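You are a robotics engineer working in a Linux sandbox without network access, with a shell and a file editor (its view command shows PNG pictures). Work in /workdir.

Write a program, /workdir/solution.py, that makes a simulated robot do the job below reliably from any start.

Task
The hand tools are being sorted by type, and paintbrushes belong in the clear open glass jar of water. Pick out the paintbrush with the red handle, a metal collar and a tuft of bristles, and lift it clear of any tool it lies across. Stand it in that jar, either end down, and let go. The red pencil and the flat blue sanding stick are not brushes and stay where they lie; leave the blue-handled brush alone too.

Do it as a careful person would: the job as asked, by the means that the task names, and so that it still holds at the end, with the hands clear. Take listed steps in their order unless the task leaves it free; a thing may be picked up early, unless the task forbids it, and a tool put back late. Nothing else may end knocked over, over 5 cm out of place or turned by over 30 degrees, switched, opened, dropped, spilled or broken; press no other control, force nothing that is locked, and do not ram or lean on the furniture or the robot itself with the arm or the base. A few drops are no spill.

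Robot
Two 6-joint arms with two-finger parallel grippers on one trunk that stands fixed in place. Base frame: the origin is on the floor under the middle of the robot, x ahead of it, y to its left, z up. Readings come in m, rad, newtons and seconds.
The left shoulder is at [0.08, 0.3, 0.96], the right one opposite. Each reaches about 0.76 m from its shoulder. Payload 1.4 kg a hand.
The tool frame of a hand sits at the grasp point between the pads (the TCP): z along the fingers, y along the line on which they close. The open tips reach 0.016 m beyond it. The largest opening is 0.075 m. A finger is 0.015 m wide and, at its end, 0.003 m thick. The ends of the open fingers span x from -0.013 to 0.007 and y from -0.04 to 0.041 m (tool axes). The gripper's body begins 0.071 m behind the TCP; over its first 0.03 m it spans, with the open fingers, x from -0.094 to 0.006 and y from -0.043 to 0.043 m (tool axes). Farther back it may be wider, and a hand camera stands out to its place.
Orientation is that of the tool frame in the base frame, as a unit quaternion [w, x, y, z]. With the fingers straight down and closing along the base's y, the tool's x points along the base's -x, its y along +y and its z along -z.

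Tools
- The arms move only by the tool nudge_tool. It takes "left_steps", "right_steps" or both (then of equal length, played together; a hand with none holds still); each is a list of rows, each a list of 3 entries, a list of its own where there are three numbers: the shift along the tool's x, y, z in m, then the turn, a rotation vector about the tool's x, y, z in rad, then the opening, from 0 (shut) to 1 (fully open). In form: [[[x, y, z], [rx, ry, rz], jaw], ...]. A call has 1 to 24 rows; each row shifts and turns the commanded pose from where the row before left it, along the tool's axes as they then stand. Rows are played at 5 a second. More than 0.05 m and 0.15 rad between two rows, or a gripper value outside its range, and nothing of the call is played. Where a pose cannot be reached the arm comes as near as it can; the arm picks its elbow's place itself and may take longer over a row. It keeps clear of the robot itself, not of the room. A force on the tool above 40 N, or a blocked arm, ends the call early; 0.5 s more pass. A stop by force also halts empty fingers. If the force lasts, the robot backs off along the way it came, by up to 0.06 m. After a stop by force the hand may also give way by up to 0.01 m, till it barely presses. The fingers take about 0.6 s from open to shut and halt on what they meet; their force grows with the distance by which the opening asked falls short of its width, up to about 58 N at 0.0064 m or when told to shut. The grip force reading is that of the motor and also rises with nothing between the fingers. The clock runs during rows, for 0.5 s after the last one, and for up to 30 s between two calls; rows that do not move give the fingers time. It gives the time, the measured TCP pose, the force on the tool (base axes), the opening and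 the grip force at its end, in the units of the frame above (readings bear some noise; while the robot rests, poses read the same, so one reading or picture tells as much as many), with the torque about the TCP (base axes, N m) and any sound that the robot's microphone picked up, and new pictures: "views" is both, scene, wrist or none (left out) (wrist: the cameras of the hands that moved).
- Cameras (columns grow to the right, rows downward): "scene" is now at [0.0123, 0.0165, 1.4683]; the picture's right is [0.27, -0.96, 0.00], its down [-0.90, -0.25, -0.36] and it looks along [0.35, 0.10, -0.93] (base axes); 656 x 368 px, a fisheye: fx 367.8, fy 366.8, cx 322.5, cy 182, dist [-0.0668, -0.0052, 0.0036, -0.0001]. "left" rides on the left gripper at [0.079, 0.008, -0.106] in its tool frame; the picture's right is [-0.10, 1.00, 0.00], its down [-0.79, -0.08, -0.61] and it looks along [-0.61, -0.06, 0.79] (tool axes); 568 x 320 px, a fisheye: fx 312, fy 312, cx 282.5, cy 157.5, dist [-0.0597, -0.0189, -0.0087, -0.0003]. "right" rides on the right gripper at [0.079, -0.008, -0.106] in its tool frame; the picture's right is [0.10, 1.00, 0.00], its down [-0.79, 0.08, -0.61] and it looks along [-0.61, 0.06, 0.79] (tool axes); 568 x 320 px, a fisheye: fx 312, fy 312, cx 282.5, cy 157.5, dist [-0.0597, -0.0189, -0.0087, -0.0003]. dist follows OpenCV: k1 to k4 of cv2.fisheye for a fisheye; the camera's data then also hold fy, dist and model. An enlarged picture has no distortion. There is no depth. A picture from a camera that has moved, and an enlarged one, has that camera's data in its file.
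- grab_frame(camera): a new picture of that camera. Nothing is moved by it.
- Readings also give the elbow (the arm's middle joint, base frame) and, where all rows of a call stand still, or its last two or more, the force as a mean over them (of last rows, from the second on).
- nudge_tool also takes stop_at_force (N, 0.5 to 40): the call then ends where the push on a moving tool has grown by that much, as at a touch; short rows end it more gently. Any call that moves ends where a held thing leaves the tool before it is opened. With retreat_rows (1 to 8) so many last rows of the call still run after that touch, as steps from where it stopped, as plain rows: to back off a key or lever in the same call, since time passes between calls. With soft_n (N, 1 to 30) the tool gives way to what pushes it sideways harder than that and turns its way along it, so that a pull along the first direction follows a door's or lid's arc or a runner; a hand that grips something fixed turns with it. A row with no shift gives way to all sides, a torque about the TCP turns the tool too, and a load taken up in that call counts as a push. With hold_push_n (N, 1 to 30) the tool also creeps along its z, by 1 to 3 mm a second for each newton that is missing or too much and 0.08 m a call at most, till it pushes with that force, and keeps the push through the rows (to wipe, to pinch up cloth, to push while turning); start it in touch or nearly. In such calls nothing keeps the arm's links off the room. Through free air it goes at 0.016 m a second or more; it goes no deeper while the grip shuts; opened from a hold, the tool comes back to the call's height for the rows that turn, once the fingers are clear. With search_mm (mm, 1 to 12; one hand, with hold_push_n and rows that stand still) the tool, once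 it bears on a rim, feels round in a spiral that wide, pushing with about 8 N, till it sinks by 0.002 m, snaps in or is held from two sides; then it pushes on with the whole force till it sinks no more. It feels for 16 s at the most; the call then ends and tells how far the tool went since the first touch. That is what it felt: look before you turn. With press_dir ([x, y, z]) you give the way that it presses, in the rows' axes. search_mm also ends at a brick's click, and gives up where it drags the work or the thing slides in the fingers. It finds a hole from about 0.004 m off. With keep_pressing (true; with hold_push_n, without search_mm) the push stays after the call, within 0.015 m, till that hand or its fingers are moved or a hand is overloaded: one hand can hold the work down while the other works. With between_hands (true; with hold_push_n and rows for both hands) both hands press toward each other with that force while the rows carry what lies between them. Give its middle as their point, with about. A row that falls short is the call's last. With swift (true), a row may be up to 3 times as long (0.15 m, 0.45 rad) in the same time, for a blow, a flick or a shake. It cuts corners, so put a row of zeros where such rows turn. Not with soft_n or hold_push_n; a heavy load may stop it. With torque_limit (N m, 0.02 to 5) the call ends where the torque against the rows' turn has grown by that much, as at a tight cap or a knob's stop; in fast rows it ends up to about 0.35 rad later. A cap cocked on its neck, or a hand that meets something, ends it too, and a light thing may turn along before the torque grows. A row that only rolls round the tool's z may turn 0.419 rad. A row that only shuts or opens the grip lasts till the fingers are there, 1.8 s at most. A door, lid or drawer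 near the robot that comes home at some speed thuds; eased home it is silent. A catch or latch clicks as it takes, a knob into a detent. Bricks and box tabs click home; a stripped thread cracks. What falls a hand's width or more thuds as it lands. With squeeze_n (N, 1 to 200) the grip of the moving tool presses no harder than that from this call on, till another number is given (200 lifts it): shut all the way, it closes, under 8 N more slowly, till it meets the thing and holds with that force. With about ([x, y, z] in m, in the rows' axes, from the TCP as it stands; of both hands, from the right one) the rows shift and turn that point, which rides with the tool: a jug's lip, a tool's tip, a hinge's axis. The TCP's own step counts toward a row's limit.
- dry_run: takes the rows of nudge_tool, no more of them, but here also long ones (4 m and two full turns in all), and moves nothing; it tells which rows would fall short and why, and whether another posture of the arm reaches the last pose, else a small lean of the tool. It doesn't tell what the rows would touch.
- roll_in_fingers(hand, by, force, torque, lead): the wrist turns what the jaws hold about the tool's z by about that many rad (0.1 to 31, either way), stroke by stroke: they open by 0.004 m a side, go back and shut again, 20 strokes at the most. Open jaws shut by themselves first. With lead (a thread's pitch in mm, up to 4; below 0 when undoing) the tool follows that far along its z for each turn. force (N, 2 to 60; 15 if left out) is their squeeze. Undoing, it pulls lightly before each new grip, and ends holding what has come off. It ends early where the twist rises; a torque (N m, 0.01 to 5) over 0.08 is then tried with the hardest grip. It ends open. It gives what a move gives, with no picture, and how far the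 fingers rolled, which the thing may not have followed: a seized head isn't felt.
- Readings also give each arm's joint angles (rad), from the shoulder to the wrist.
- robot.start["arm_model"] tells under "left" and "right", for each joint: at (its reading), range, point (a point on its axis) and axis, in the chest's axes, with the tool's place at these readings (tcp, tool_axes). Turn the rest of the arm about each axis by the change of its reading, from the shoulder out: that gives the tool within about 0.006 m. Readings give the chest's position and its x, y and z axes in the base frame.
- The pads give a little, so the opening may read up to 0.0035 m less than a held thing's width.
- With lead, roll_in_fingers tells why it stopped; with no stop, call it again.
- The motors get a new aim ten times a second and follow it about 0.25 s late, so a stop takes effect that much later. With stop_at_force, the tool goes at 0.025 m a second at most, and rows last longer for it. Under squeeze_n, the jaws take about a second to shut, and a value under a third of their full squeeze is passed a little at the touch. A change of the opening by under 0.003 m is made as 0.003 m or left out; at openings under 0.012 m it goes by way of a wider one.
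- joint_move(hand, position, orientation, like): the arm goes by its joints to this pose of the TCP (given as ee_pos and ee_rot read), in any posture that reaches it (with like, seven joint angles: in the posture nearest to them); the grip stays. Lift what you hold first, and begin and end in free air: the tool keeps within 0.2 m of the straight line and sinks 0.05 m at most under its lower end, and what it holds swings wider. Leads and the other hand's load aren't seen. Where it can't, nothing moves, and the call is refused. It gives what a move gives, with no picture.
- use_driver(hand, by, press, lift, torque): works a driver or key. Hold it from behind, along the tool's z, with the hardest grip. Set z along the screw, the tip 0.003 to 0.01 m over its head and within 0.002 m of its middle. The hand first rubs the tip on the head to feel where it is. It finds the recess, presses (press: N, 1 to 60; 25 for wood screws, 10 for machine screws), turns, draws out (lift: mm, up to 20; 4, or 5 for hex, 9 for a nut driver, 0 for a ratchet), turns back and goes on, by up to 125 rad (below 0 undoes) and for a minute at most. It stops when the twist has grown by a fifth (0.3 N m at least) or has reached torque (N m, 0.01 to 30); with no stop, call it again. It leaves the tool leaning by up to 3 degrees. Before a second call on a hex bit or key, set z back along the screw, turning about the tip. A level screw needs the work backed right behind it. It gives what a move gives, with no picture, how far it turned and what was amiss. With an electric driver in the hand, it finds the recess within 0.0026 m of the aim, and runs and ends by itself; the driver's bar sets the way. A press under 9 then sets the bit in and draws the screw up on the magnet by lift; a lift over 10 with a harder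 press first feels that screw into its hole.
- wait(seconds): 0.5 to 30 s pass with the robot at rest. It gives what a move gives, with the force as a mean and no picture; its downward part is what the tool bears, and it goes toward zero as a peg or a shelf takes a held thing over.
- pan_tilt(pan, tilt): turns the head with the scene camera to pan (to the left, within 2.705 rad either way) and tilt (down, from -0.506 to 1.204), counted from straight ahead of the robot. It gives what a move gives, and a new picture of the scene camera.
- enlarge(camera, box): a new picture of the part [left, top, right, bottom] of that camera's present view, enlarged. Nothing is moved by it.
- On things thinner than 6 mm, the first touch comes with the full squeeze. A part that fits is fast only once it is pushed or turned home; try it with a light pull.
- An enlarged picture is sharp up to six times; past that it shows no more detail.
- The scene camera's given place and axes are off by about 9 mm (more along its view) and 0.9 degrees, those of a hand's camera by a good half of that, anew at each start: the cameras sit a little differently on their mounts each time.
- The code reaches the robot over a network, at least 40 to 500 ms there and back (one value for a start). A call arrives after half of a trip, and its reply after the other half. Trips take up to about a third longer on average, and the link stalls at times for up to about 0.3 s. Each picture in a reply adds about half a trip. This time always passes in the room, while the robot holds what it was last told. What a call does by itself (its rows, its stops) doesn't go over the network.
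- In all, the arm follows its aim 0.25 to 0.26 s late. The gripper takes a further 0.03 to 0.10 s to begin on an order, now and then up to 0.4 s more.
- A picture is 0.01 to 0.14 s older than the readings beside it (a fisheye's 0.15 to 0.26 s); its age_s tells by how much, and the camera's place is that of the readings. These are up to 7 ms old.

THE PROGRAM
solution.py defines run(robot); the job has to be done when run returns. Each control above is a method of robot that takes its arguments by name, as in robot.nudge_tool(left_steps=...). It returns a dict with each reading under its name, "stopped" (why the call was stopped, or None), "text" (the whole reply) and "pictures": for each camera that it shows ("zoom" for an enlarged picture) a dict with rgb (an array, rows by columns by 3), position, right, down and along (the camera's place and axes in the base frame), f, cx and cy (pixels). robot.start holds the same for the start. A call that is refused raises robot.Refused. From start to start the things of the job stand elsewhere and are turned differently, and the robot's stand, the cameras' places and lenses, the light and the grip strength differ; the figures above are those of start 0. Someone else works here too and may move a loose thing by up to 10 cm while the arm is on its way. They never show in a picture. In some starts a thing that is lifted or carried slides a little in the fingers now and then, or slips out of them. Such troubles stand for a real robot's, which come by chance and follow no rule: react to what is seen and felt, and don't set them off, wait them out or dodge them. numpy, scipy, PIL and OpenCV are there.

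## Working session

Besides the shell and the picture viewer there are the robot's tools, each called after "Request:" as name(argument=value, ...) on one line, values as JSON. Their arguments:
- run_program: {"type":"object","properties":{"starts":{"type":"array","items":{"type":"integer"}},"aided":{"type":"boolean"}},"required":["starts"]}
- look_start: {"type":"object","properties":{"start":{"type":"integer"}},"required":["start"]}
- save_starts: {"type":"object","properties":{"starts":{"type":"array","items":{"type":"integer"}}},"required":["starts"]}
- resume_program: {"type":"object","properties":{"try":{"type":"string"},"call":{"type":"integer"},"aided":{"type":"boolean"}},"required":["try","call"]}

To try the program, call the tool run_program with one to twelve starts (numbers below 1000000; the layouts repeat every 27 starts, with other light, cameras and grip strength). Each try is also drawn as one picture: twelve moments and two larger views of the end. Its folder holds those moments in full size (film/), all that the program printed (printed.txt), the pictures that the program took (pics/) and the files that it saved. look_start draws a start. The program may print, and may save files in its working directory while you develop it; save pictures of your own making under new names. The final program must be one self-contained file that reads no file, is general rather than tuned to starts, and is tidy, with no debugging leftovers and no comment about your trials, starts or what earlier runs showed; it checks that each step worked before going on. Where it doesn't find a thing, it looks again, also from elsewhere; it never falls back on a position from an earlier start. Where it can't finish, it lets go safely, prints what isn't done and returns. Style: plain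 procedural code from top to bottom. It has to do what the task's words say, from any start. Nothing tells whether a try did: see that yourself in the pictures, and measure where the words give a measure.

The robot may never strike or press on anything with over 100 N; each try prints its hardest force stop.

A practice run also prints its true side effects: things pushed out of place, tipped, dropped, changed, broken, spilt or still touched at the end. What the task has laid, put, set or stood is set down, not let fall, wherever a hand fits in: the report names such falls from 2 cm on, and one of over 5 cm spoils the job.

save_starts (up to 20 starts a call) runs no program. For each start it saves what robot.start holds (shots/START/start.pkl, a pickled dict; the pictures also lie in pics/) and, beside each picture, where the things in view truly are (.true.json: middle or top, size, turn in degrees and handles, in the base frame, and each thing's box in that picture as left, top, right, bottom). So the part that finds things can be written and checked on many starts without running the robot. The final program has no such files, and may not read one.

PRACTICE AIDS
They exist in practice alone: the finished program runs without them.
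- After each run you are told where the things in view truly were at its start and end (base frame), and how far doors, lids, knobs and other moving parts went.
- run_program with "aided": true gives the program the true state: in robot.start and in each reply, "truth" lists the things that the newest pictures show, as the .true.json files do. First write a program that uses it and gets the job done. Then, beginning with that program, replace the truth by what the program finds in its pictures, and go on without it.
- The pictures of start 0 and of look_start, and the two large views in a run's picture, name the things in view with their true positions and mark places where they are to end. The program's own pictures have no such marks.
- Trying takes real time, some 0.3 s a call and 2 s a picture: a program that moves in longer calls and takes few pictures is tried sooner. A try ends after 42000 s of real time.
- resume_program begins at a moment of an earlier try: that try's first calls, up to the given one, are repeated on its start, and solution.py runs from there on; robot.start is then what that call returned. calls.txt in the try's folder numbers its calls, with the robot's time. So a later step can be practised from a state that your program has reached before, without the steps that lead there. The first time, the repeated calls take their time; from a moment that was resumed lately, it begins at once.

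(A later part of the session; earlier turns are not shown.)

Request:
run_program(starts=[95,103,93,105,106,107,108,109], aided=true)

```text
start 95: the program ran to its end; ended at 184 s after 146 calls; force stops 0; side effects: none; picture: runs/016_start95/film.png
truly, at the start (base frame, m): red paintbrush middle [0.57, 0.098, 0.809], turned -90.0 degrees; rinse jar middle [0.594, -0.176, 0.836], turned -103.0 degrees; pencil middle [0.46, 0.12, 0.804], turned -80.0 degrees; sanding stick middle [0.57, 0.1, 0.803], turned -20.0 degrees; lilac tape piece middle [0.812, -0.281, 0.807], its own corners [[0.79, -0.264, 0.813], [0.791, -0.3, 0.812], [0.836, -0.298, 0.806], [0.834, -0.262, 0.806]], 100% lying open; lilac tape piece middle [0.813, -0.33, 0.807], its own corners [[0.793, -0.31, 0.812], [0.79, -0.346, 0.813], [0.835, -0.35, 0.806], [0.837, -0.314, 0.806]], 100% lying open; lilac tape piece middle [0.811, -0.378, 0.807], its own corners [[0.789, -0.361, 0.813], [0.79, -0.397, 0.813], [0.835, -0.395, 0.806], [0.833, -0.359, 0.806]], 100% lying open
truly, at the end (base frame, m): red paintbrush middle [0.599, -0.151, 0.873], turned -98.0 degrees; rinse jar middle [0.593, -0.175, 0.836], turned -102.0 degrees; pencil middle [0.46, 0.12, 0.804], turned -80.0 degrees; sanding stick middle [0.57, 0.1, 0.803], turned -20.0 degrees
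truly, parts that move: holder arm turns from -100 (shut) to 100 (open) degrees: 0 at the start, 0 to 0 on the way, 0 at the end; tweezers leg turns from 4 (shut) to 0 (open) degrees: 4.2 at the start, 4.2 to 4.2 on the way, 4.2 at the end; airbrush power button slides from 0 (shut) to 2 (open) mm: -0 at the start, -0 to -0 on the way, -0 at the end; airbrush trigger slides from 0 (shut) to 4 (open) mm: -0 at the start, -0 to -0 on the way, -0 at the end; mixer power button slides from 0 (shut) to 2 (open) mm: -0 at the start, -0 to -0 on the way, -0 at the end; top drawer unit drawer slides from 0 (shut) to 455 (open) mm: 0 at the start, 0 to 0 on the way, 0 at the end
MODE hover
The brush couldn't be guided into the jar; looking again.
The brush couldn't be guided into the jar; looking again.
The brush couldn't be guided into the jar; looking again.
The red brush stands in the jar.

start 103: the program ran to its end; ended at 189 s after 113 calls; force stops 0; side effects: none; picture: runs/016_start103/film.png
truly, at the start (base frame, m): red paintbrush middle [0.62, 0.098, 0.809], turned -90.0 degrees; rinse jar middle [0.625, -0.192, 0.836], turned -148.0 degrees; pencil middle [0.51, 0.12, 0.804], turned -80.0 degrees; sanding stick middle [0.62, 0.1, 0.803], turned -20.0 degrees
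truly, at the end (base frame, m): red paintbrush middle [0.65, 0.004, 0.803], turned -122.0 degrees; rinse jar middle [0.625, -0.192, 0.836], turned -148.0 degrees; pencil middle [0.51, 0.12, 0.804], turned -80.0 degrees
MODE carry
The brush isn't where it was seen, or can't be reached there.
The brush isn't where it was seen, or can't be reached there.
The brush isn't where it was seen, or can't be reached there.
The brush isn't where it was seen, or can't be reached there.
The brush isn't where it was seen, or can't be reached there.
The brush isn't where it was seen, or can't be reached there.
The brush isn't where it was seen, or can't be reached there.
Not done: the brush could not be stood in the jar.

start 93: the program ran to its end; ended at 141 s after 85 calls; force stops 0; side effects: none; picture: runs/016_start93/film.png
truly, at the start (base frame, m): red paintbrush middle [0.57, 0.098, 0.809], turned -90.0 degrees; rinse jar middle [0.466, -0.135, 0.836], turned 166.0 degrees; pencil middle [0.46, 0.12, 0.804], turned -80.0 degrees; sanding stick middle [0.57, 0.1, 0.803], turned -20.0 degrees; lilac tape piece middle [0.812, -0.281, 0.807], its own corners [[0.79, -0.264, 0.813], [0.791, -0.3, 0.812], [0.836, -0.298, 0.806], [0.834, -0.262, 0.806]], 100% lying open; lilac tape piece middle [0.813, -0.33, 0.807], its own corners [[0.793, -0.31, 0.812], [0.79, -0.346, 0.813], [0.835, -0.35, 0.806], [0.837, -0.314, 0.806]], 100% lying open; lilac tape piece middle [0.811, -0.378, 0.807], its own corners [[0.789, -0.361, 0.813], [0.79, -0.397, 0.813], [0.835, -0.395, 0.806], [0.833, -0.359, 0.806]], 100% lying open
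truly, at the end (base frame, m): red paintbrush middle [0.45, -0.116, 0.874], turned 129.0 degrees; rinse jar middle [0.466, -0.135, 0.836], turned 166.0 degrees; pencil middle [0.46, 0.12, 0.804], turned -80.0 degrees; sanding stick middle [0.57, 0.1, 0.803], turned -20.0 degrees
MODE carry
The red brush stands in the jar.

start 105: the program ran to its end; ended at 125 s after 86 calls; force stops 0; side effects: none; picture: runs/016_start105/film.png
truly, at the start (base frame, m): red paintbrush middle [0.62, 0.148, 0.809], turned -90.0 degrees; rinse jar middle [0.616, -0.04, 0.836], turned 74.0 degrees; pencil middle [0.51, 0.17, 0.804], turned -80.0 degrees; sanding stick middle [0.62, 0.15, 0.803], turned -20.0 degrees
truly, at the end (base frame, m): red paintbrush middle [0.638, -0.031, 0.873], turned -154.0 degrees; rinse jar middle [0.616, -0.04, 0.836], turned 74.0 degrees; pencil middle [0.51, 0.17, 0.804], turned -80.0 degrees; sanding stick middle [0.62, 0.15, 0.803], turned -20.0 degrees
truly, parts that move: tweezers leg turns from 4 (shut) to 0 (open) degrees: 4.2 at the start, 4.2 to 4.2 on the way, 4.2 at the end
MODE lift
The red brush stands in the jar.

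start 106: the program ran to its end; ended at 125 s after 89 calls; force stops 0; side effects: none; picture: runs/016_start106/film.png
truly, at the start (base frame, m): red paintbrush middle [0.57, 0.098, 0.809], turned -90.0 degrees; rinse jar middle [0.489, -0.172, 0.836], turned 176.0 degrees; pencil middle [0.46, 0.12, 0.804], turned -80.0 degrees; sanding stick middle [0.57, 0.1, 0.803], turned -20.0 degrees; lilac tape piece middle [0.812, -0.281, 0.807], its own corners [[0.79, -0.264, 0.813], [0.791, -0.3, 0.812], [0.836, -0.298, 0.806], [0.834, -0.262, 0.806]], 100% lying open; lilac tape piece middle [0.813, -0.33, 0.807], its own corners [[0.793, -0.31, 0.812], [0.79, -0.346, 0.813], [0.835, -0.35, 0.806], [0.837, -0.314, 0.806]], 100% lying open; lilac tape piece middle [0.811, -0.378, 0.807], its own corners [[0.789, -0.361, 0.813], [0.79, -0.397, 0.813], [0.835, -0.395, 0.806], [0.833, -0.359, 0.806]], 100% lying open
truly, at the end (base frame, m): red paintbrush middle [0.508, -0.158, 0.873], turned -141.0 degrees; rinse jar middle [0.489, -0.172, 0.836], turned 176.0 degrees; pencil middle [0.46, 0.12, 0.804], turned -80.0 degrees; sanding stick middle [0.571, 0.1, 0.803], turned -20.0 degrees
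MODE carry
The red brush stands in the jar.

start 107: the program ran to its end; ended at 127 s after 133 calls; force stops 0; side effects: none; picture: runs/016_start107/film.png
truly, at the start (base frame, m): red paintbrush middle [0.57, 0.148, 0.809], turned -90.0 degrees; rinse jar middle [0.506, -0.183, 0.836], turned 138.0 degrees; pencil middle [0.46, 0.17, 0.804], turned -80.0 degrees; sanding stick middle [0.57, 0.15, 0.803], turned -20.0 degrees; lilac tape piece middle [0.811, -0.328, 0.807], its own corners [[0.789, -0.311, 0.813], [0.79, -0.347, 0.813], [0.835, -0.345, 0.806], [0.833, -0.309, 0.806]], 100% lying open; lilac tape piece middle [0.813, -0.28, 0.807], its own corners [[0.793, -0.26, 0.812], [0.79, -0.296, 0.813], [0.835, -0.3, 0.806], [0.837, -0.264, 0.806]], 100% lying open; lilac tape piece middle [0.812, -0.231, 0.807], its own corners [[0.79, -0.214, 0.813], [0.791, -0.25, 0.812], [0.836, -0.248, 0.806], [0.834, -0.212, 0.806]], 100% lying open
truly, at the end (base frame, m): red paintbrush middle [0.482, -0.177, 0.873], turned 167.0 degrees; rinse jar middle [0.506, -0.183, 0.836], turned 138.0 degrees; pencil middle [0.46, 0.17, 0.804], turned -80.0 degrees; sanding stick middle [0.567, 0.15, 0.803], turned -20.0 degrees
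truly, parts that move: tweezers leg turns from 4 (shut) to 0 (open) degrees: 4.2 at the start, 4.2 to 4.2 on the way, 4.2 at the end
MODE carry
Not done: the brush wasn't found within reach.

start 108: the program ran to its end; ended at 72 s after 45 calls; force stops 0; side effects: none; picture: runs/016_start108/film.png
truly, at the start (base frame, m): red paintbrush middle [0.62, 0.098, 0.809], turned -90.0 degrees; rinse jar middle [0.549, -0.056, 0.836], turned 69.0 degrees; pencil middle [0.51, 0.12, 0.804], turned -80.0 degrees; sanding stick middle [0.62, 0.1, 0.803], turned -20.0 degrees
truly, at the end (base frame, m): red paintbrush middle [0.566, -0.039, 0.873], turned -136.0 degrees; rinse jar middle [0.549, -0.056, 0.836], turned 69.0 degrees; pencil middle [0.51, 0.12, 0.804], turned -80.0 degrees
MODE hover
The red brush stands in the jar.

start 109: the program ran to its end; ended at 72 s after 45 calls; force stops 0; side effects: round brush was dropped, not set down; picture: runs/016_start109/film.png
truly, at the start (base frame, m): red paintbrush middle [0.57, 0.098, 0.809], turned -90.0 degrees; rinse jar middle [0.47, -0.061, 0.836], turned -45.0 degrees; pencil middle [0.46, 0.12, 0.804], turned -80.0 degrees; sanding stick middle [0.57, 0.1, 0.803], turned -20.0 degrees; lilac tape piece middle [0.812, -0.281, 0.807], its own corners [[0.79, -0.264, 0.813], [0.791, -0.3, 0.812], [0.836, -0.298, 0.806], [0.834, -0.262, 0.806]], 100% lying open; lilac tape piece middle [0.813, -0.33, 0.807], its own corners [[0.793, -0.31, 0.812], [0.79, -0.346, 0.813], [0.835, -0.35, 0.806], [0.837, -0.314, 0.806]], 100% lying open; lilac tape piece middle [0.811, -0.378, 0.807], its own corners [[0.789, -0.361, 0.813], [0.79, -0.397, 0.813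], [0.835, -0.395, 0.806], [0.833, -0.359, 0.806]], 100% lying open
truly, at the end (base frame, m): red paintbrush middle [0.492, -0.053, 0.873], turned -156.0 degrees; rinse jar middle [0.47, -0.061, 0.836], turned -45.0 degrees; pencil middle [0.46, 0.12, 0.804], turned -80.0 degrees; sanding stick middle [0.567, 0.1, 0.803], turned -20.0 degrees
MODE hover
The red brush stands in the jar.
```

```bash
cd /workdir; cat dev/build.sh; cat dev/main.py
```

```text
#!/bin/bash
cd /workdir
if [ "$1" = final ]; then grep -v '# DEBUG' dev/main.py > solution.py
elif [ -n "$1" ]; then cat dev/main.py dev/harness.py > solution.py; echo "MODES = $1" >> solution.py
else cp dev/main.py solution.py; fi
python3 -c "import solution"
"""Pick up the red paintbrush and stand it in the glass jar of water.

The head camera finds brush and jar, and the camera of the picking hand guides
the grip. Over the jar, the head camera and the other hand's camera together
measure where the brush hangs, so that it is lowered to the jar's bottom before
the fingers open. Lengths are in metres, places in the base frame.
"""
from itertools import product
from types import SimpleNamespace

import cv2
import numpy as np
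from scipy.optimize import minimize
from scipy.spatial.transform import Rotation

X, Y, UP = np.eye(3)
DOWNWARD = Rotation.from_rotvec(np.pi * Y)      # fingers straight down, the hand's camera looking ahead
OTHER = {"left": "right", "right": "left"}
SIDE = {"left": 1, "right": -1}

BENCH = 0.80                    # height of the bench top
LYING = BENCH + 0.007           # height of the axis of a brush that lies there
RIM = BENCH + 0.070             # height of the jar's rim
RIM_RADIUS, JAR_RADIUS = 0.0295, 0.033
HANDLE, HEAD = 0.131, 0.043     # lengths of the red handle, and of collar plus tuft

LEAN = np.radians(27)           # the brush is set down leaning, close to how it will rest
FOOT_HEIGHT, FOOT_OFFSET = BENCH + 0.006, 0.017
HOVER, AIM = 0.06, 0.02         # heights of the brush's low end over the rim on arriving and for aiming
FINGERTIP, PINCH = 0.016, 0.008  # how far beyond the TCP the fingers end, and hold the handle
OPEN, WIDE, STRADDLE, NARROW, SHUT = 1.0, 0.6, 0.4, 0.17, 0.0
ATTEMPTS = 8

JOINTS = [0, 1, 3, 4, 5, 6]
RING = RIM_RADIUS * np.array([[np.cos(a), np.sin(a), 0] for a in np.radians(range(0, 360, 6))])
# Spheres that enclose a hand (x, y, z, radius in its tool frame), the fingertips first.
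HAND = np.array([
    [0, 0, 0.002, 0.014], [-0.022, 0, -0.035, 0.03], [-0.044, 0, -0.09, 0.04],
    [-0.08, 0.03, -0.085, 0.024], [-0.08, -0.03, -0.085, 0.024],
    [-0.008, 0.03, -0.085, 0.024], [-0.008, -0.03, -0.085, 0.024],
    [0.085, 0, -0.114, 0.018], [0.055, 0, -0.12, 0.01], [0.025, 0, -0.126, 0.01],
    [-0.044, 0, -0.166, 0.055]])
def log(*a): open("log.txt", "a").write(" ".join(map(str, a)).replace("np.float64", "") + "\n")  # DEBUG


# ---------------------------------------------------------------- pictures

def unit(vector):
    return vector / np.linalg.norm(vector, axis=-1, keepdims=True)


def project(picture, points):
    """Pixels at which a picture shows these points."""
    local = (points - picture["position"]) @ np.c_[picture["right"], picture["down"], picture["along"]]
    side = np.linalg.norm(local[..., :2], axis=-1, keepdims=True) + 1e-9
    angle = np.minimum(np.arctan2(side, local[..., 2:]), 1.3)
    if "dist" in picture:
        radius = angle * np.polyval([*picture["dist"][::-1], 1], angle ** 2)
    else:
        radius = np.tan(angle)
    focal = [picture["f"], picture.get("fy", picture["f"])]
    return local[..., :2] / side * radius * focal + [picture["cx"], picture["cy"]]


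def sample(image, picture, points):
    """Values of an image at a grid of points; zero outside of it."""
    return cv2.remap(image, project(picture, points).astype(np.float32), None, cv2.INTER_LINEAR)


def moved_camera(picture, old, new, turn):
    """The picture's camera, carried along as the point old goes to new and turns."""
    axes = {name: turn.apply(picture[name]) for name in ("right", "down", "along")}
    return dict(picture, position=new + turn.apply(picture["position"] - old), **axes)


def plane_grid(middle, first, second, half, step):
    ticks = np.arange(-half, half + step / 2, step)
    return middle + ticks[None, :, None] * first + ticks[:, None, None] * second


def colour_mix(picture, weights):
    """A mix of the logarithms of red, green and blue, with the colour cast taken out."""
    mix = np.log(cv2.GaussianBlur(picture["rgb"].astype(np.float32), (0, 0), 0.7) + 10) @ np.float32(weights)
    return mix - np.median(mix)


def redness(picture):
    return colour_mix(picture, [1, -2, 1])


def green_lines(picture, place):
    """How much each pixel looks like the green edge of glass at that place."""
    millimetre = picture["f"] * 0.001 / np.linalg.norm(place - picture["position"])
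    green = np.clip(-redness(picture), -0.05, 0.25)
    lines = cv2.GaussianBlur(green, (0, 0), millimetre) - cv2.GaussianBlur(green, (0, 0), 3.5 * millimetre)
    return np.clip(lines / 0.04, -1, 1)


def match_ring(lines, picture, ring, middle, first, second, half):
    """The place in a plane at which a ring of points best covers the lines, and how well (0 to 1)."""
    grid = plane_grid(middle, first, second, half + 0.035, 0.001)
    kernel = np.zeros((71, 71), np.float32)
    np.add.at(kernel, tuple(np.rint([second, first] @ ring.T * 1000).astype(int) + 35), 1 / len(ring))
    score = cv2.filter2D(sample(lines, picture, grid), -1, kernel)[35:-35, 35:-35]
    best = np.unravel_index(score.argmax(), score.shape)
    return grid[35:-35, 35:-35][best], score[best]


def find_rim(picture, around, half):
    """The likeliest middle of the jar's rim near a place, and how clear it is."""
    return match_ring(green_lines(picture, around), picture, RING, np.r_[around[:2], RIM], X, Y, half)


def facing_plane(picture, point):
    """Axes of the plane through a point that faces the camera."""
    sight = unit(point - picture["position"])
    side = unit(np.cross(sight, UP))
    return side, np.cross(side, sight)


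def align_on_rim(picture, rim):
    """A hand's picture with its camera corrected to show the rim where it is, or None."""
    lines, sight = green_lines(picture, rim), unit(rim - picture["position"])
    side, upward = facing_plane(picture, rim)
    shifts, tilts = 0.01 * np.array([side, upward, sight]), 0.05 * np.array([side, np.cross(UP, side)])

    def cost(fit):      # the rim is a line round a blank middle, and isn't far from its expected size and tilt
        ring = Rotation.from_rotvec(fit[3:] @ tilts).apply(RING)
        outer, inner = sample(lines, picture, rim + fit[:3] @ shifts + [ring, 0.6 * ring]).mean(1)
        return 0.008 * fit[2:] @ fit[2:] - outer + max(0, inner - 0.1)

    guesses = []
    for depth, pitch in product((-4, -2, 0, 2, 4), (-2, -1, 0, 1, 2)):
        ring = Rotation.from_rotvec(pitch * tilts[0]).apply(RING)
        middle = match_ring(lines, picture, ring, rim + depth * shifts[2], side, upward, 0.07)[0]
        guesses.append(np.r_[np.linalg.solve(shifts.T, middle - rim), pitch, 0])
    simplex = np.r_[[np.zeros(5)], np.diag([0.1, 0.1, 0.7, 0.5, 0.5])]
    fits = [minimize(cost, guess, method="Nelder-Mead", options={"initial_simplex": guess + simplex, "xatol": 0.02})
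            for guess in sorted(guesses, key=cost)[:6]]
    best = min(fits, key=lambda fit: fit.fun)
    log("  align", np.round(-best.fun, 2), best.x.round(2))  # DEBUG
    if best.fun > -0.33:
        return None
    return moved_camera(picture, rim + best.x[:3] @ shifts, rim, Rotation.from_rotvec(-best.x[3:] @ tilts))


def find_red_bars(picture, middle, first, second, half):
    """Straight red things, taken to lie in the given plane: each as its two ends, both ways round."""
    step = 0.0007
    red = sample(redness(picture), picture, plane_grid(middle, first, second, half, step)) > 0.33
    spots = np.argwhere(red)[:, ::-1] * step - half
    free = np.ones(len(spots), bool)
    normals = [np.array([np.cos(a), np.sin(a)]) for a in np.radians(np.arange(0, 180, 1.5))]
    bars = []
    for _ in range(10):
        if free.sum() < 120:
            break
        votes = [np.convolve(np.bincount(((spots[free] @ normal + 2 * half) / 0.002).astype(int), minlength=3),
                             np.ones(3), "same") for normal in normals]
        best = np.argmax([vote.max() for vote in votes])
        across = normals[best]
        along = np.array([-across[1], across[0]])
        centre = across * ((votes[best].argmax() + 0.5) * 0.002 - 2 * half)
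        for _ in range(3):
            band = np.flatnonzero(np.abs((spots - centre) @ across) < 0.0055)
            band = band[np.argsort(spots[band] @ along)]
            runs = np.split(band, np.flatnonzero(np.diff(spots[band] @ along) > 0.01) + 1)
            run = max(runs, key=lambda indices: free[indices].sum())
            centre = spots[run].mean(0)
            along, across = np.linalg.eigh((spots[run] - centre).T @ (spots[run] - centre))[1].T[::-1]
        reach = (spots[run] - centre) @ along
        if np.ptp(reach) > 0.02 and free[run].mean() > 0.6:
            ends = middle + (centre + np.outer([reach.min(), reach.max()], along)) @ [first, second]
            bars += [ends, ends[::-1]]
        free[run] = False
    return bars


def brush_marks(picture, bar):
    """Whether a red bar tapers to its first end, and whether a tuft lies beyond its second."""
    axis = unit(bar[1] - bar[0])
    across = np.arange(-0.009, 0.0091, 0.0005)[:, None, None] * unit(np.cross(axis, bar[0] - picture["position"]))

    def strip(image, end, start, stop):
        return sample(image, picture, end + np.arange(start, stop, 0.0005)[:, None] * axis + across)

    red = redness(picture)
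    thin, thick = (np.percentile((strip(red, bar[0], start, start + 0.016) > 0.33).sum(0), 75)
                   for start in (0.002, 0.045))
    brown = strip(colour_mix(picture, [1, 0, -1]), bar[1], 0.029, 0.037).mean(1)
    tuft = brown[15:22].mean() - max(brown[:7].mean(), brown[-7:].mean())
    if __debug__: brush_marks.last = (thin, thick, round(float(tuft), 2))  # DEBUG
    return bool(0 < thin < 0.75 * thick), bool(tuft > 0.15)


def clutter(picture, point, axis):
    """How much of the ground where the fingers would land is taken by other red or blue tools."""
    across = np.r_[-0.018:-0.0055:0.001, 0.006:0.0185:0.001][:, None, None] * np.cross(UP, axis)
    ground = point + np.arange(-0.012, 0.0121, 0.001)[:, None] * axis + across
    blue = sample(colour_mix(picture, [-1, 0, 1]), picture, ground) > 0.6
    return np.mean(blue | (sample(redness(picture), picture, ground) > 0.33))


def fingertip_error(picture, position, rotation, opening):
    """How far a hand's camera shows its fingertips off their true place (tool axes), or None."""
    half, step = 0.055, 0.0005
    tool_x, tool_y, tool_z = rotation.as_matrix().T
    grid = plane_grid(position + FINGERTIP * tool_z, tool_y, -tool_x, half, step)[:-40]
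    light = sample(cv2.GaussianBlur(picture["rgb"].max(2), (0, 0), 1), picture, grid)
    dark = (light < 1.5 * np.percentile(light[-10:], 15)).astype(np.uint8)
    count, labels, stats, _ = cv2.connectedComponentsWithStats(cv2.morphologyEx(dark, cv2.MORPH_OPEN, np.ones((3, 3))))
    fingers = [label for label in range(1, count) if label in labels[-1] and stats[label, 4] > 300]
    if len(fingers) != 2:
        return None
    tips = np.array([np.argwhere(labels[:stats[label, 1] + 4] == label).mean(0) for label in fingers]) * step - half
    log("  tips", tips.round(4).tolist(), opening)  # DEBUG
    if np.ptp(tips[:, 0]) > 0.003 or abs(np.ptp(tips[:, 1]) - opening - 0.0045) > 0.005:
        return None
    return np.array([-tips[:, 0].mean() - 0.004, tips[:, 1].mean(), 0])


# ---------------------------------------------------------------- arm geometry

def forward(bot, hand, angles):
    """For rows of joint angles: the tool's places and rotations, the joints' axes and places."""
    model, chest = bot.robot.start["arm_model"][hand], np.array(bot.robot.start["chest position"])
    turn, shift, axes, points = Rotation.identity(len(angles)), np.zeros(3), [], []
    for angle, joint in zip(angles.T, JOINTS):
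        axis, point = unit(np.array(model["axis"][joint])), model["point"][joint] + chest
        axes.append(turn.apply(axis))
        points.append(turn.apply(point) + shift)
        turn = turn * Rotation.from_rotvec(np.outer(angle - model["at"][joint], axis))
        shift = points[-1] - turn.apply(point)
    tool = Rotation.from_matrix(np.transpose(model["tool_axes"]))
    return turn.apply(model["tcp"] + chest) + shift, turn * tool, axes, points


def inverse(bot, hand, positions, rotations):
    """Joint angles for tool poses, and the room left to a joint's limit or a straight elbow (-1 if out of reach)."""
    model = bot.robot.start["arm_model"][hand]
    low, high = np.array(model["range"])[JOINTS].T
    angles = np.tile(np.array(model["at"])[JOINTS], (len(positions), 1))
    for _ in range(30):
        tcp, tool, axes, points = forward(bot, hand, angles)
        error = np.c_[positions - tcp, 0.2 * (rotations * tool.inv()).as_rotvec()]
        rates = np.stack([np.c_[np.cross(axis, tcp - point), 0.2 * axis] for axis, point in zip(axes, points)], 1)
        change = np.linalg.solve(rates @ rates.transpose(0, 2, 1) + 1e-4 * np.eye(6), rates @ error[..., None])[..., 0]
        angles = np.clip(angles + change / np.maximum(1, np.abs(change).max(1, keepdims=True) / 0.4), low, high)
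    upper, lower, span = np.linalg.norm([points[2] - points[1], points[3] - points[2], points[3] - points[1]], axis=2)
    room = np.minimum(np.minimum(angles - low, high - angles).min(1), 13 * (upper + lower - span))
    return angles, np.where(np.linalg.norm(error, axis=1) < 0.001, room, -1)


def hand_spheres(positions, rotations):
    centres = positions[:, None] + HAND[:, :3] @ rotations.as_matrix().reshape(-1, 3, 3).transpose(0, 2, 1)
    return np.dstack([centres, np.tile(HAND[:, 3], (len(centres), 1))])


def arm_spheres(bot, hand, angles):
    positions, rotations, _, points = forward(bot, hand, angles)
    forearm = [np.c_[points[3] + part * (points[2] - points[3]), np.full(len(angles), 0.05)] for part in (0, 0.25, 0.5, 0.75)]
    return np.concatenate([hand_spheres(positions, rotations), np.stack(forearm, 1)], 1)


def bench_gap(spheres):
    return (spheres[..., 2] - spheres[..., 3]).min(-1) - BENCH


def jar_gap(spheres, rim):
    beside = np.linalg.norm(spheres[..., :2] - rim[:2], axis=-1) - JAR_RADIUS
    return (np.hypot(beside.clip(0), (spheres[..., 2] - RIM).clip(0)) - spheres[..., 3]).min(-1)


def sight_gap(spheres, eyes, targets):
    """By how much the lines of sight from eyes to targets miss the spheres."""
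    eyes = np.reshape(eyes, (-1, 1, 3))
    sight, centres = np.reshape(targets, (-1, 1, 3)) - eyes, spheres[..., :3] - eyes
    part = ((centres * sight).sum(-1) / (sight * sight).sum(-1)).clip(0, 1)
    return (np.linalg.norm(centres - part[..., None] * sight, axis=-1) - spheres[..., 3]).min(-1)


# ---------------------------------------------------------------- moving

def hand_pose(reading, hand):
    return np.array(reading[hand + "_ee_pos"]), Rotation.from_quat(np.roll(reading[hand + "_ee_rot"], -1))


def joint_angles(bot, hand):
    return np.array(bot.now[hand + "_joint angles"])[JOINTS]


def play(bot, hand, steps, **options):
< truncated lines 300-618 >
... * UP - length * downs for length in (hold.bare, hold.bare + 0.035)] + [rim]
    view = np.min([sight_gap(spheres, eye, target) for target in shown], 0)
    broadside = np.linalg.norm(np.cross(downs, unit(rim - eye)), axis=1)
    score = np.minimum(room, 0.6) + 25 * np.minimum(view, 0.02) + np.minimum(broadside, 0.8) + 10 * np.minimum(gap, 0.03)
    best = np.argmax(np.where(room > 0.25, score - 0.2 * times_tried(bot, rotations), -np.inf))
    log("  stand", hand, leans[keep][best].round(2), rotations[best].apply(UP).round(2), "room %.2f view %.3f broadside %.2f gap %.3f" % (room[best], view[best], broadside[best], gap[best]))  # DEBUG
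    return (rotations[best], spheres[best], score[best]) if room[best] > 0.25 else None


def watch_pose(bot, watcher, rim, down, busy):
    """A pose from which a free hand sees the jar's mouth across the head camera's view, or None."""
    mount = camera_at(bot, watcher, np.zeros(3), Rotation.identity())
    headings, heights = np.radians(list(product(range(0, 360, 10), (20, 28, 36)))).T
    sights = np.c_[np.cos(headings) * np.cos(heights), np.sin(headings) * np.cos(heights), -np.sin(heights)]
    rights = unit(np.cross(UP, sights))
    cameras = Rotation.from_matrix(np.stack([rights, np.cross(sights, rights), sights], 2)) * Rotation.from_rotvec(-0.2 * X)
    rotations = cameras * Rotation.from_matrix(np.array([mount["right"], mount["down"], mount["along"]]))
    eyes = rim - 0.3 * sights
    positions = eyes - rotations.apply(mount["position"])
    angles, room = inverse(bot, watcher, positions, rotations)
    spheres, target = arm_spheres(bot, watcher, angles), rim + HOVER * UP - 0.06 * down
    apart = (np.linalg.norm(spheres[:, :, None, :3] - busy[:, :3], axis=-1) - spheres[:, :, None, 3] - busy[:, 3]).min((1, 2))
    view = np.min([sight_gap(busy, eyes, rim), sight_gap(busy, eyes, target),
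                   sight_gap(spheres, bot.head["position"], rim), sight_gap(spheres, bot.head["position"], target)], 0)
    crossing = np.abs(unit(target - eyes) @ unit(np.cross(down, target - bot.head["position"])))
    fine = (room > 0.15) & (apart > 0.04)
    score = np.minimum(crossing, 0.8) + 15 * np.minimum(view, 0.03) + np.minimum(room, 0.4) + 3 * np.minimum(apart, 0.1)
    best = np.argmax(np.where(fine, score - 0.2 * times_tried(bot, rotations), -np.inf))
    log("  watch", watcher, np.degrees([headings[best], heights[best]]), "room %.2f view %.3f crossing %.2f apart %.3f" % (room[best], view[best], crossing[best], apart[best]))  # DEBUG
    return (positions[best], rotations[best]) if fine[best] else None


def grip_place(handle, grip):
    """The point to pinch, the way of the tool's x, and the brush's end that is to go down."""
    axis = unit(handle[1] - handle[0])
    down, tip = (axis, handle[1] + HEAD * axis) if grip.tuft_down else (-axis, handle[0])
    return tip - grip.length * down, grip.flip * down, tip


def hold_of(handle, grip, position, rotation):
    """How the brush sits in the tool frame once the fingers have shut on it in that pose."""
    point, along, _ = grip_place(handle, grip)
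    pinch = np.array([rotation.inv().apply(point - position)[0], 0, PINCH])
    down = unit(rotation.inv().apply(grip.flip * along) * [1, 0, 1])
    return SimpleNamespace(pinch=pinch, down=down, tip=pinch + grip.length * down, bare=HEAD * grip.tuft_down)


def choose_grip(bot, handle, picture, sure, rim):
    """The hand and grip for the lying brush, best one from which it can be stood in the jar; or None."""
    grips = []
    lengths = [(True, length) for length in (0.1, 0.115, 0.13, 0.145)] + [(False, 0.105), (False, 0.12)]
    for tuft_down, length in lengths:
        point, axis, _ = grip_place(handle, SimpleNamespace(tuft_down=tuft_down, length=length, flip=1))
        hindrance = 2 * clutter(picture, point, axis) + 5 * abs(length - 0.13) + 0.1 * (not tuft_down)
        for hand, flip, pitch in product(OTHER, (1, -1), np.radians([32, 20, 5, -10, -25, -38])):
            grip = SimpleNamespace(hand=hand, tuft_down=tuft_down, flip=flip, pitch=pitch, length=length, sure=sure)
            grip.pose = grip_pose(bot, hand, point, flip * axis, pitch, rim)
            if grip.pose is not None:
                grip.cost = grip.pose[2] + hindrance - 0.4 * flip * pitch + 0.1 * (flip < 0)
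                grip.cost += 0.3 * (abs(pitch) > 0.5) + 0.15 * bot.tried_grips.count((hand, tuft_down, flip, pitch))
                grips.append(grip)
    best, lowest = None, np.inf
    for grip in sorted(grips, key=lambda grip: grip.cost):
        if grip.cost < lowest:
            stand = stand_pose(bot, grip.hand, hold_of(handle, grip, *grip.pose[:2]), rim)
            cost = grip.cost + (1.2 if stand is None else np.clip(2 - stand[2], 0, 0.8))
            if cost < lowest:
                best, lowest = grip, cost
    return best


# ---------------------------------------------------------------- the steps of the job

def centre_over_brush(bot, grip, handle, rim):
    """Guide the open fingers to just above the handle; gives the handle as the hand sees it, or None."""
    for look, (height, within) in enumerate([(0.1, 0.02), (0.06, 0.02)] + [(0.035, 0.006)] * 4):
        point, rotation = grip_place(handle, grip)[0], grip.pose[1]
        if not move(bot, grip.hand, point - rotation.apply([0, 0, PINCH + height]), rotation, 0.02, within):
            return None
        handle = track_lying_brush(bot, grip, handle)
        if handle is None or look > 1 and np.linalg.norm(grip_place(handle, grip)[0] - point) < 0.006:
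            return handle
        if look == 0:       # later on the hand keeps its orientation, as turning it takes up play in the wrist
            place, along, _ = grip_place(handle, grip)
            grip.pose = grip_pose(bot, grip.hand, place, along, grip.pitch, rim + place - point) or grip.pose
    return None


def pick_up(bot, grip, handle, rim):
    """Pinch the handle and lift it clear; gives how it is held, or None."""
    hand, (position, rotation, _) = grip.hand, grip.pose
    park(bot, OTHER[hand])
    bot.jaw[hand] = WIDE
    if not travel(bot, hand, raised(hand, position), rotation):
        return None
    handle = centre_over_brush(bot, grip, handle, rim)
    if handle is None:
        print("The brush isn't where it was seen, or can't be reached there.")
        return None
    bot.jaw[hand], rotation = STRADDLE, grip.pose[1]
    above = grip_place(handle, grip)[0] - rotation.apply([0, 0, PINCH + 0.028])
    if not (move(bot, hand, above, rotation, 0.01, 0.005) and touch_bench(bot, hand)):
        return None

    # With the fingertips on the bench, the handle lies just below the TCP, whatever height that reads.
    position, rotation = hand_pose(bot.now, hand)
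    handle[:, 2] = position[2] - 0.011
    handle = track_lying_brush(bot, grip, handle)
    log("  between", None if handle is None else rotation.inv().apply(grip_place(handle, grip)[0] - position).round(4))  # DEBUG
    if handle is None or abs(rotation.inv().apply(grip_place(handle, grip)[0] - position)[1]) > 0.013:
        print("The handle isn't between the fingers.")
        return None

    # A leaning hand rises off the bench as it shuts, so it is lowered again half way.
    set_jaws(bot, hand, NARROW)
    set_jaws(bot, hand, NARROW, 6, hold_push_n=3)
    set_jaws(bot, hand, SHUT)
    hold = hold_of(handle, grip, *hand_pose(bot.now, hand))
    log("  shut", bot.now[hand + "_grip_width"], hand_pose(bot.now, hand)[0], hold.pinch.round(4))  # DEBUG
    if holds_brush(bot, hand) and lift(bot, hand) and holds_brush(bot, hand):
        return hold
    print("The fingers didn't lift the brush.")
    return None


def aim_at_jar(bot, hand, hold):
    """Hang the brush over the jar's mouth; gives the rim, the side view and the direction of lean, or None."""
    rim = look_for_jar(bot)
    stand = None if rim is None else stand_pose(bot, hand, hold, rim)
    if stand is None:
        return None
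    rotation, spheres, _ = stand
    planned = rotation.apply(hold.down)
    watch = watch_pose(bot, OTHER[hand], rim, planned, spheres)
    bot.tried_rotations += [rotation, watch[1]] if watch else [rotation]
    if not (watch and travel(bot, hand, rim + HOVER * UP - rotation.apply(hold.tip), rotation, hold.tip)
            and holds_brush(bot, hand) and travel(bot, OTHER[hand], *watch)):
        return None
    for look in range(6):
        seen = measure_held_brush(bot, hand, hold, rim) if holds_brush(bot, hand) else None
        position, rotation = hand_pose(bot.now, hand)
        down = rotation.apply(hold.down)
        if seen is None or down @ planned < np.cos(np.radians(22)):
            return None
        rim, lean, tilt = seen[0], unit(-down * [1, 1, 0]), LEAN - np.arccos(-down[2])
        if look and np.linalg.norm(position + rotation.apply(hold.tip) - rim - AIM * UP) < 0.008 and abs(tilt) < 0.08:
            return *seen, lean
        if abs(tilt) > 0.06:
            rotation = Rotation.from_rotvec(tilt * np.cross(UP, lean)) * rotation
        goals = np.array([rim + AIM * UP, foot_place(rim, lean)]) - rotation.apply(hold.tip)
        if inverse(bot, hand, goals, rotation)[1].min() < 0.1 or not move(bot, hand, goals[0], rotation, 0.015, 0.005):
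            return None
    return None


def lower_into_jar(bot, hand, hold, rim, beside, lean):
    """Bring the brush's low end down to the jar's bottom; if that fails, draw it out again."""
    top, rotation = hand_pose(bot.now, hand)
    foot = foot_place(rim, lean)
    for tip, within in ((rim - 0.008 * lean - 0.02 * UP, 0.006), (foot + 0.008 * UP, 0.006), (foot, 0.004)):
        if not (move(bot, hand, tip - rotation.apply(hold.tip), rotation, 0.008, within)
                and holds_brush(bot, hand) and held_in_jar(bot, hand, hold, rim, beside)):
            if holds_brush(bot, hand):
                move(bot, hand, top + 0.02 * UP, rotation, 0.01)
            return False
    log("  lowered", [(t["name"], t["centre"], t["foot_top_z"]) for t in (bot.robot.grab_frame(camera=OTHER[hand]).get("truth") or []) if t["name"] in ("red paintbrush", "rinse jar")])  # DEBUG
    return True


def let_go(bot, hand):
    """Open the fingers gently and draw them back along themselves."""
    for opening in (NARROW, 0.7):
        set_jaws(bot, hand, opening)
    position, rotation = hand_pose(bot.now, hand)
    back = position - rotation.apply([0, 0, 0.07]) + 0.01 * UP
    follow(bot, hand, [(back, rotation), (back + 0.04 * UP, rotation)], 0.015)


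def lay_down(bot, hand, hold, rim):
    """Lay the held brush across the front of the bench, where either hand can take it."""
    park(bot, OTHER[hand])
    picture, spots = close_up(bot, "scene", np.array([0.55, 0, LYING]), 0.3), []
    level = hold.down * np.sign(hold.down[0])
    for x, y in product((0.5, 0.54, 0.58), (-0.1, -0.05, 0, 0.05, 0.1)):
        point, along = np.array([x, y, LYING]), -SIDE[hand] * Y
        brush = [point + length * along * np.sign(hold.down[0]) for length in (-0.04, 0, 0.04, 0.08, 0.12)]
        pose = grip_pose(bot, hand, point, along, np.arctan2(level[2], level[0]), rim)
        if pose is not None and jar_gap(np.c_[brush, np.zeros(5)], rim) > 0.04:
            spots.append((pose[2] + abs(y) + 2 * sum(clutter(picture, place, Y) for place in brush), *pose[:2]))
    if spots:
        _, position, rotation = min(spots, key=lambda spot: spot[0])
        if (travel(bot, hand, raised(hand, position), rotation, hold.tip)
                and move(bot, hand, position - rotation.apply([0, 0, 0.035]), rotation, 0.015)):
            touch_bench(bot, hand)
    let_go(bot, hand)


def put_in_jar(bot, hand, hold, rim):
    """Stand the held brush in the jar and let go; where that can't be done, lay it down again."""
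    for _ in range(3):
        aim = aim_at_jar(bot, hand, hold)
        if aim is not None and lower_into_jar(bot, hand, hold, *aim) or not holds_brush(bot, hand):
            let_go(bot, hand)
            return
        print("The brush couldn't be guided into the jar; looking again.")
        park(bot, OTHER[hand])
        aside = Rotation.from_matrix(np.c_[-SIDE[hand] * Y, -SIDE[hand] * X, -UP])
        travel(bot, hand, np.array([0.5, 0.32 * SIDE[hand], RIM + 0.07]), aside, hold.tip)
        if not holds_brush(bot, hand):
            return
    lay_down(bot, hand, hold, rim)


def stands_in_jar(bot, rim):
    """Whether the head sees red in the jar's mouth, and a hand's camera a red handle that rises out of it."""
    above = close_up(bot, "scene", rim, 0.1)
    if sample(redness(above), above, rim + np.linspace(0, 1, 30)[:, None, None] * RING).max() < 0.33:
        return False
    for watcher in ("right", "left"):
        busy = arm_spheres(bot, OTHER[watcher], joint_angles(bot, OTHER[watcher])[None])[0]
        watch = watch_pose(bot, watcher, rim, -UP, busy)
        if watch is None:
            continue
        travel(bot, watcher, *watch)
        beside = align_on_rim(close_up(bot, watcher, rim + 0.02 * UP, 0.125), rim)
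        park(bot, watcher)
        for low, high in [] if beside is None else find_red_bars(beside, rim, *facing_plane(beside, rim), 0.12):
            if low[2] < RIM + 0.005 and high[2] > RIM + 0.015 and unit(high - low)[2] > 0.5:
                mouth = low + (high - low) * (RIM - low[2]) / (high[2] - low[2])
                log("  stands", (mouth - rim).round(4), low.round(3), high.round(3))  # DEBUG
                if np.linalg.norm(mouth - rim) < JAR_RADIUS:
                    return True
    return False


def run(robot):
    bot = SimpleNamespace(robot=robot, now=robot.start, head=None, jaw=dict.fromkeys(OTHER, OPEN),
                          shift={camera: np.zeros(3) for camera in OTHER}, tried_grips=[], tried_rotations=[])
    trouble, misses = "the brush could not be stood in the jar", 0
    for attempt in range(ATTEMPTS + 1):
        bot.shift["scene"] = np.zeros(3)
        rim = look_for_jar(bot)
        if attempt and rim is not None and stands_in_jar(bot, rim):
            print("The red brush stands in the jar.")
            return
        if attempt == ATTEMPTS:
            break
        found = None if rim is None else look_for_brush(bot)
        grip = None if found is None else choose_grip(bot, *found, rim)
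        log("grip", grip and {k: v for k, v in vars(grip).items() if k != "pose"}, grip and grip.pose[2])  # DEBUG
        if grip is None:
            misses += 1
            if misses == 3:
                trouble = "the jar wasn't found" if rim is None else "the brush wasn't found within reach"
                break
        else:
            bot.tried_grips.append((grip.hand, grip.tuft_down, grip.flip, grip.pitch))
            hold = pick_up(bot, grip, found[0], rim)
            if hold is not None:
                put_in_jar(bot, grip.hand, hold, rim)
            else:
                set_jaws(bot, grip.hand, STRADDLE)
        for hand in OTHER:
            park(bot, hand)
    print(f"Not done: {trouble}.")
```

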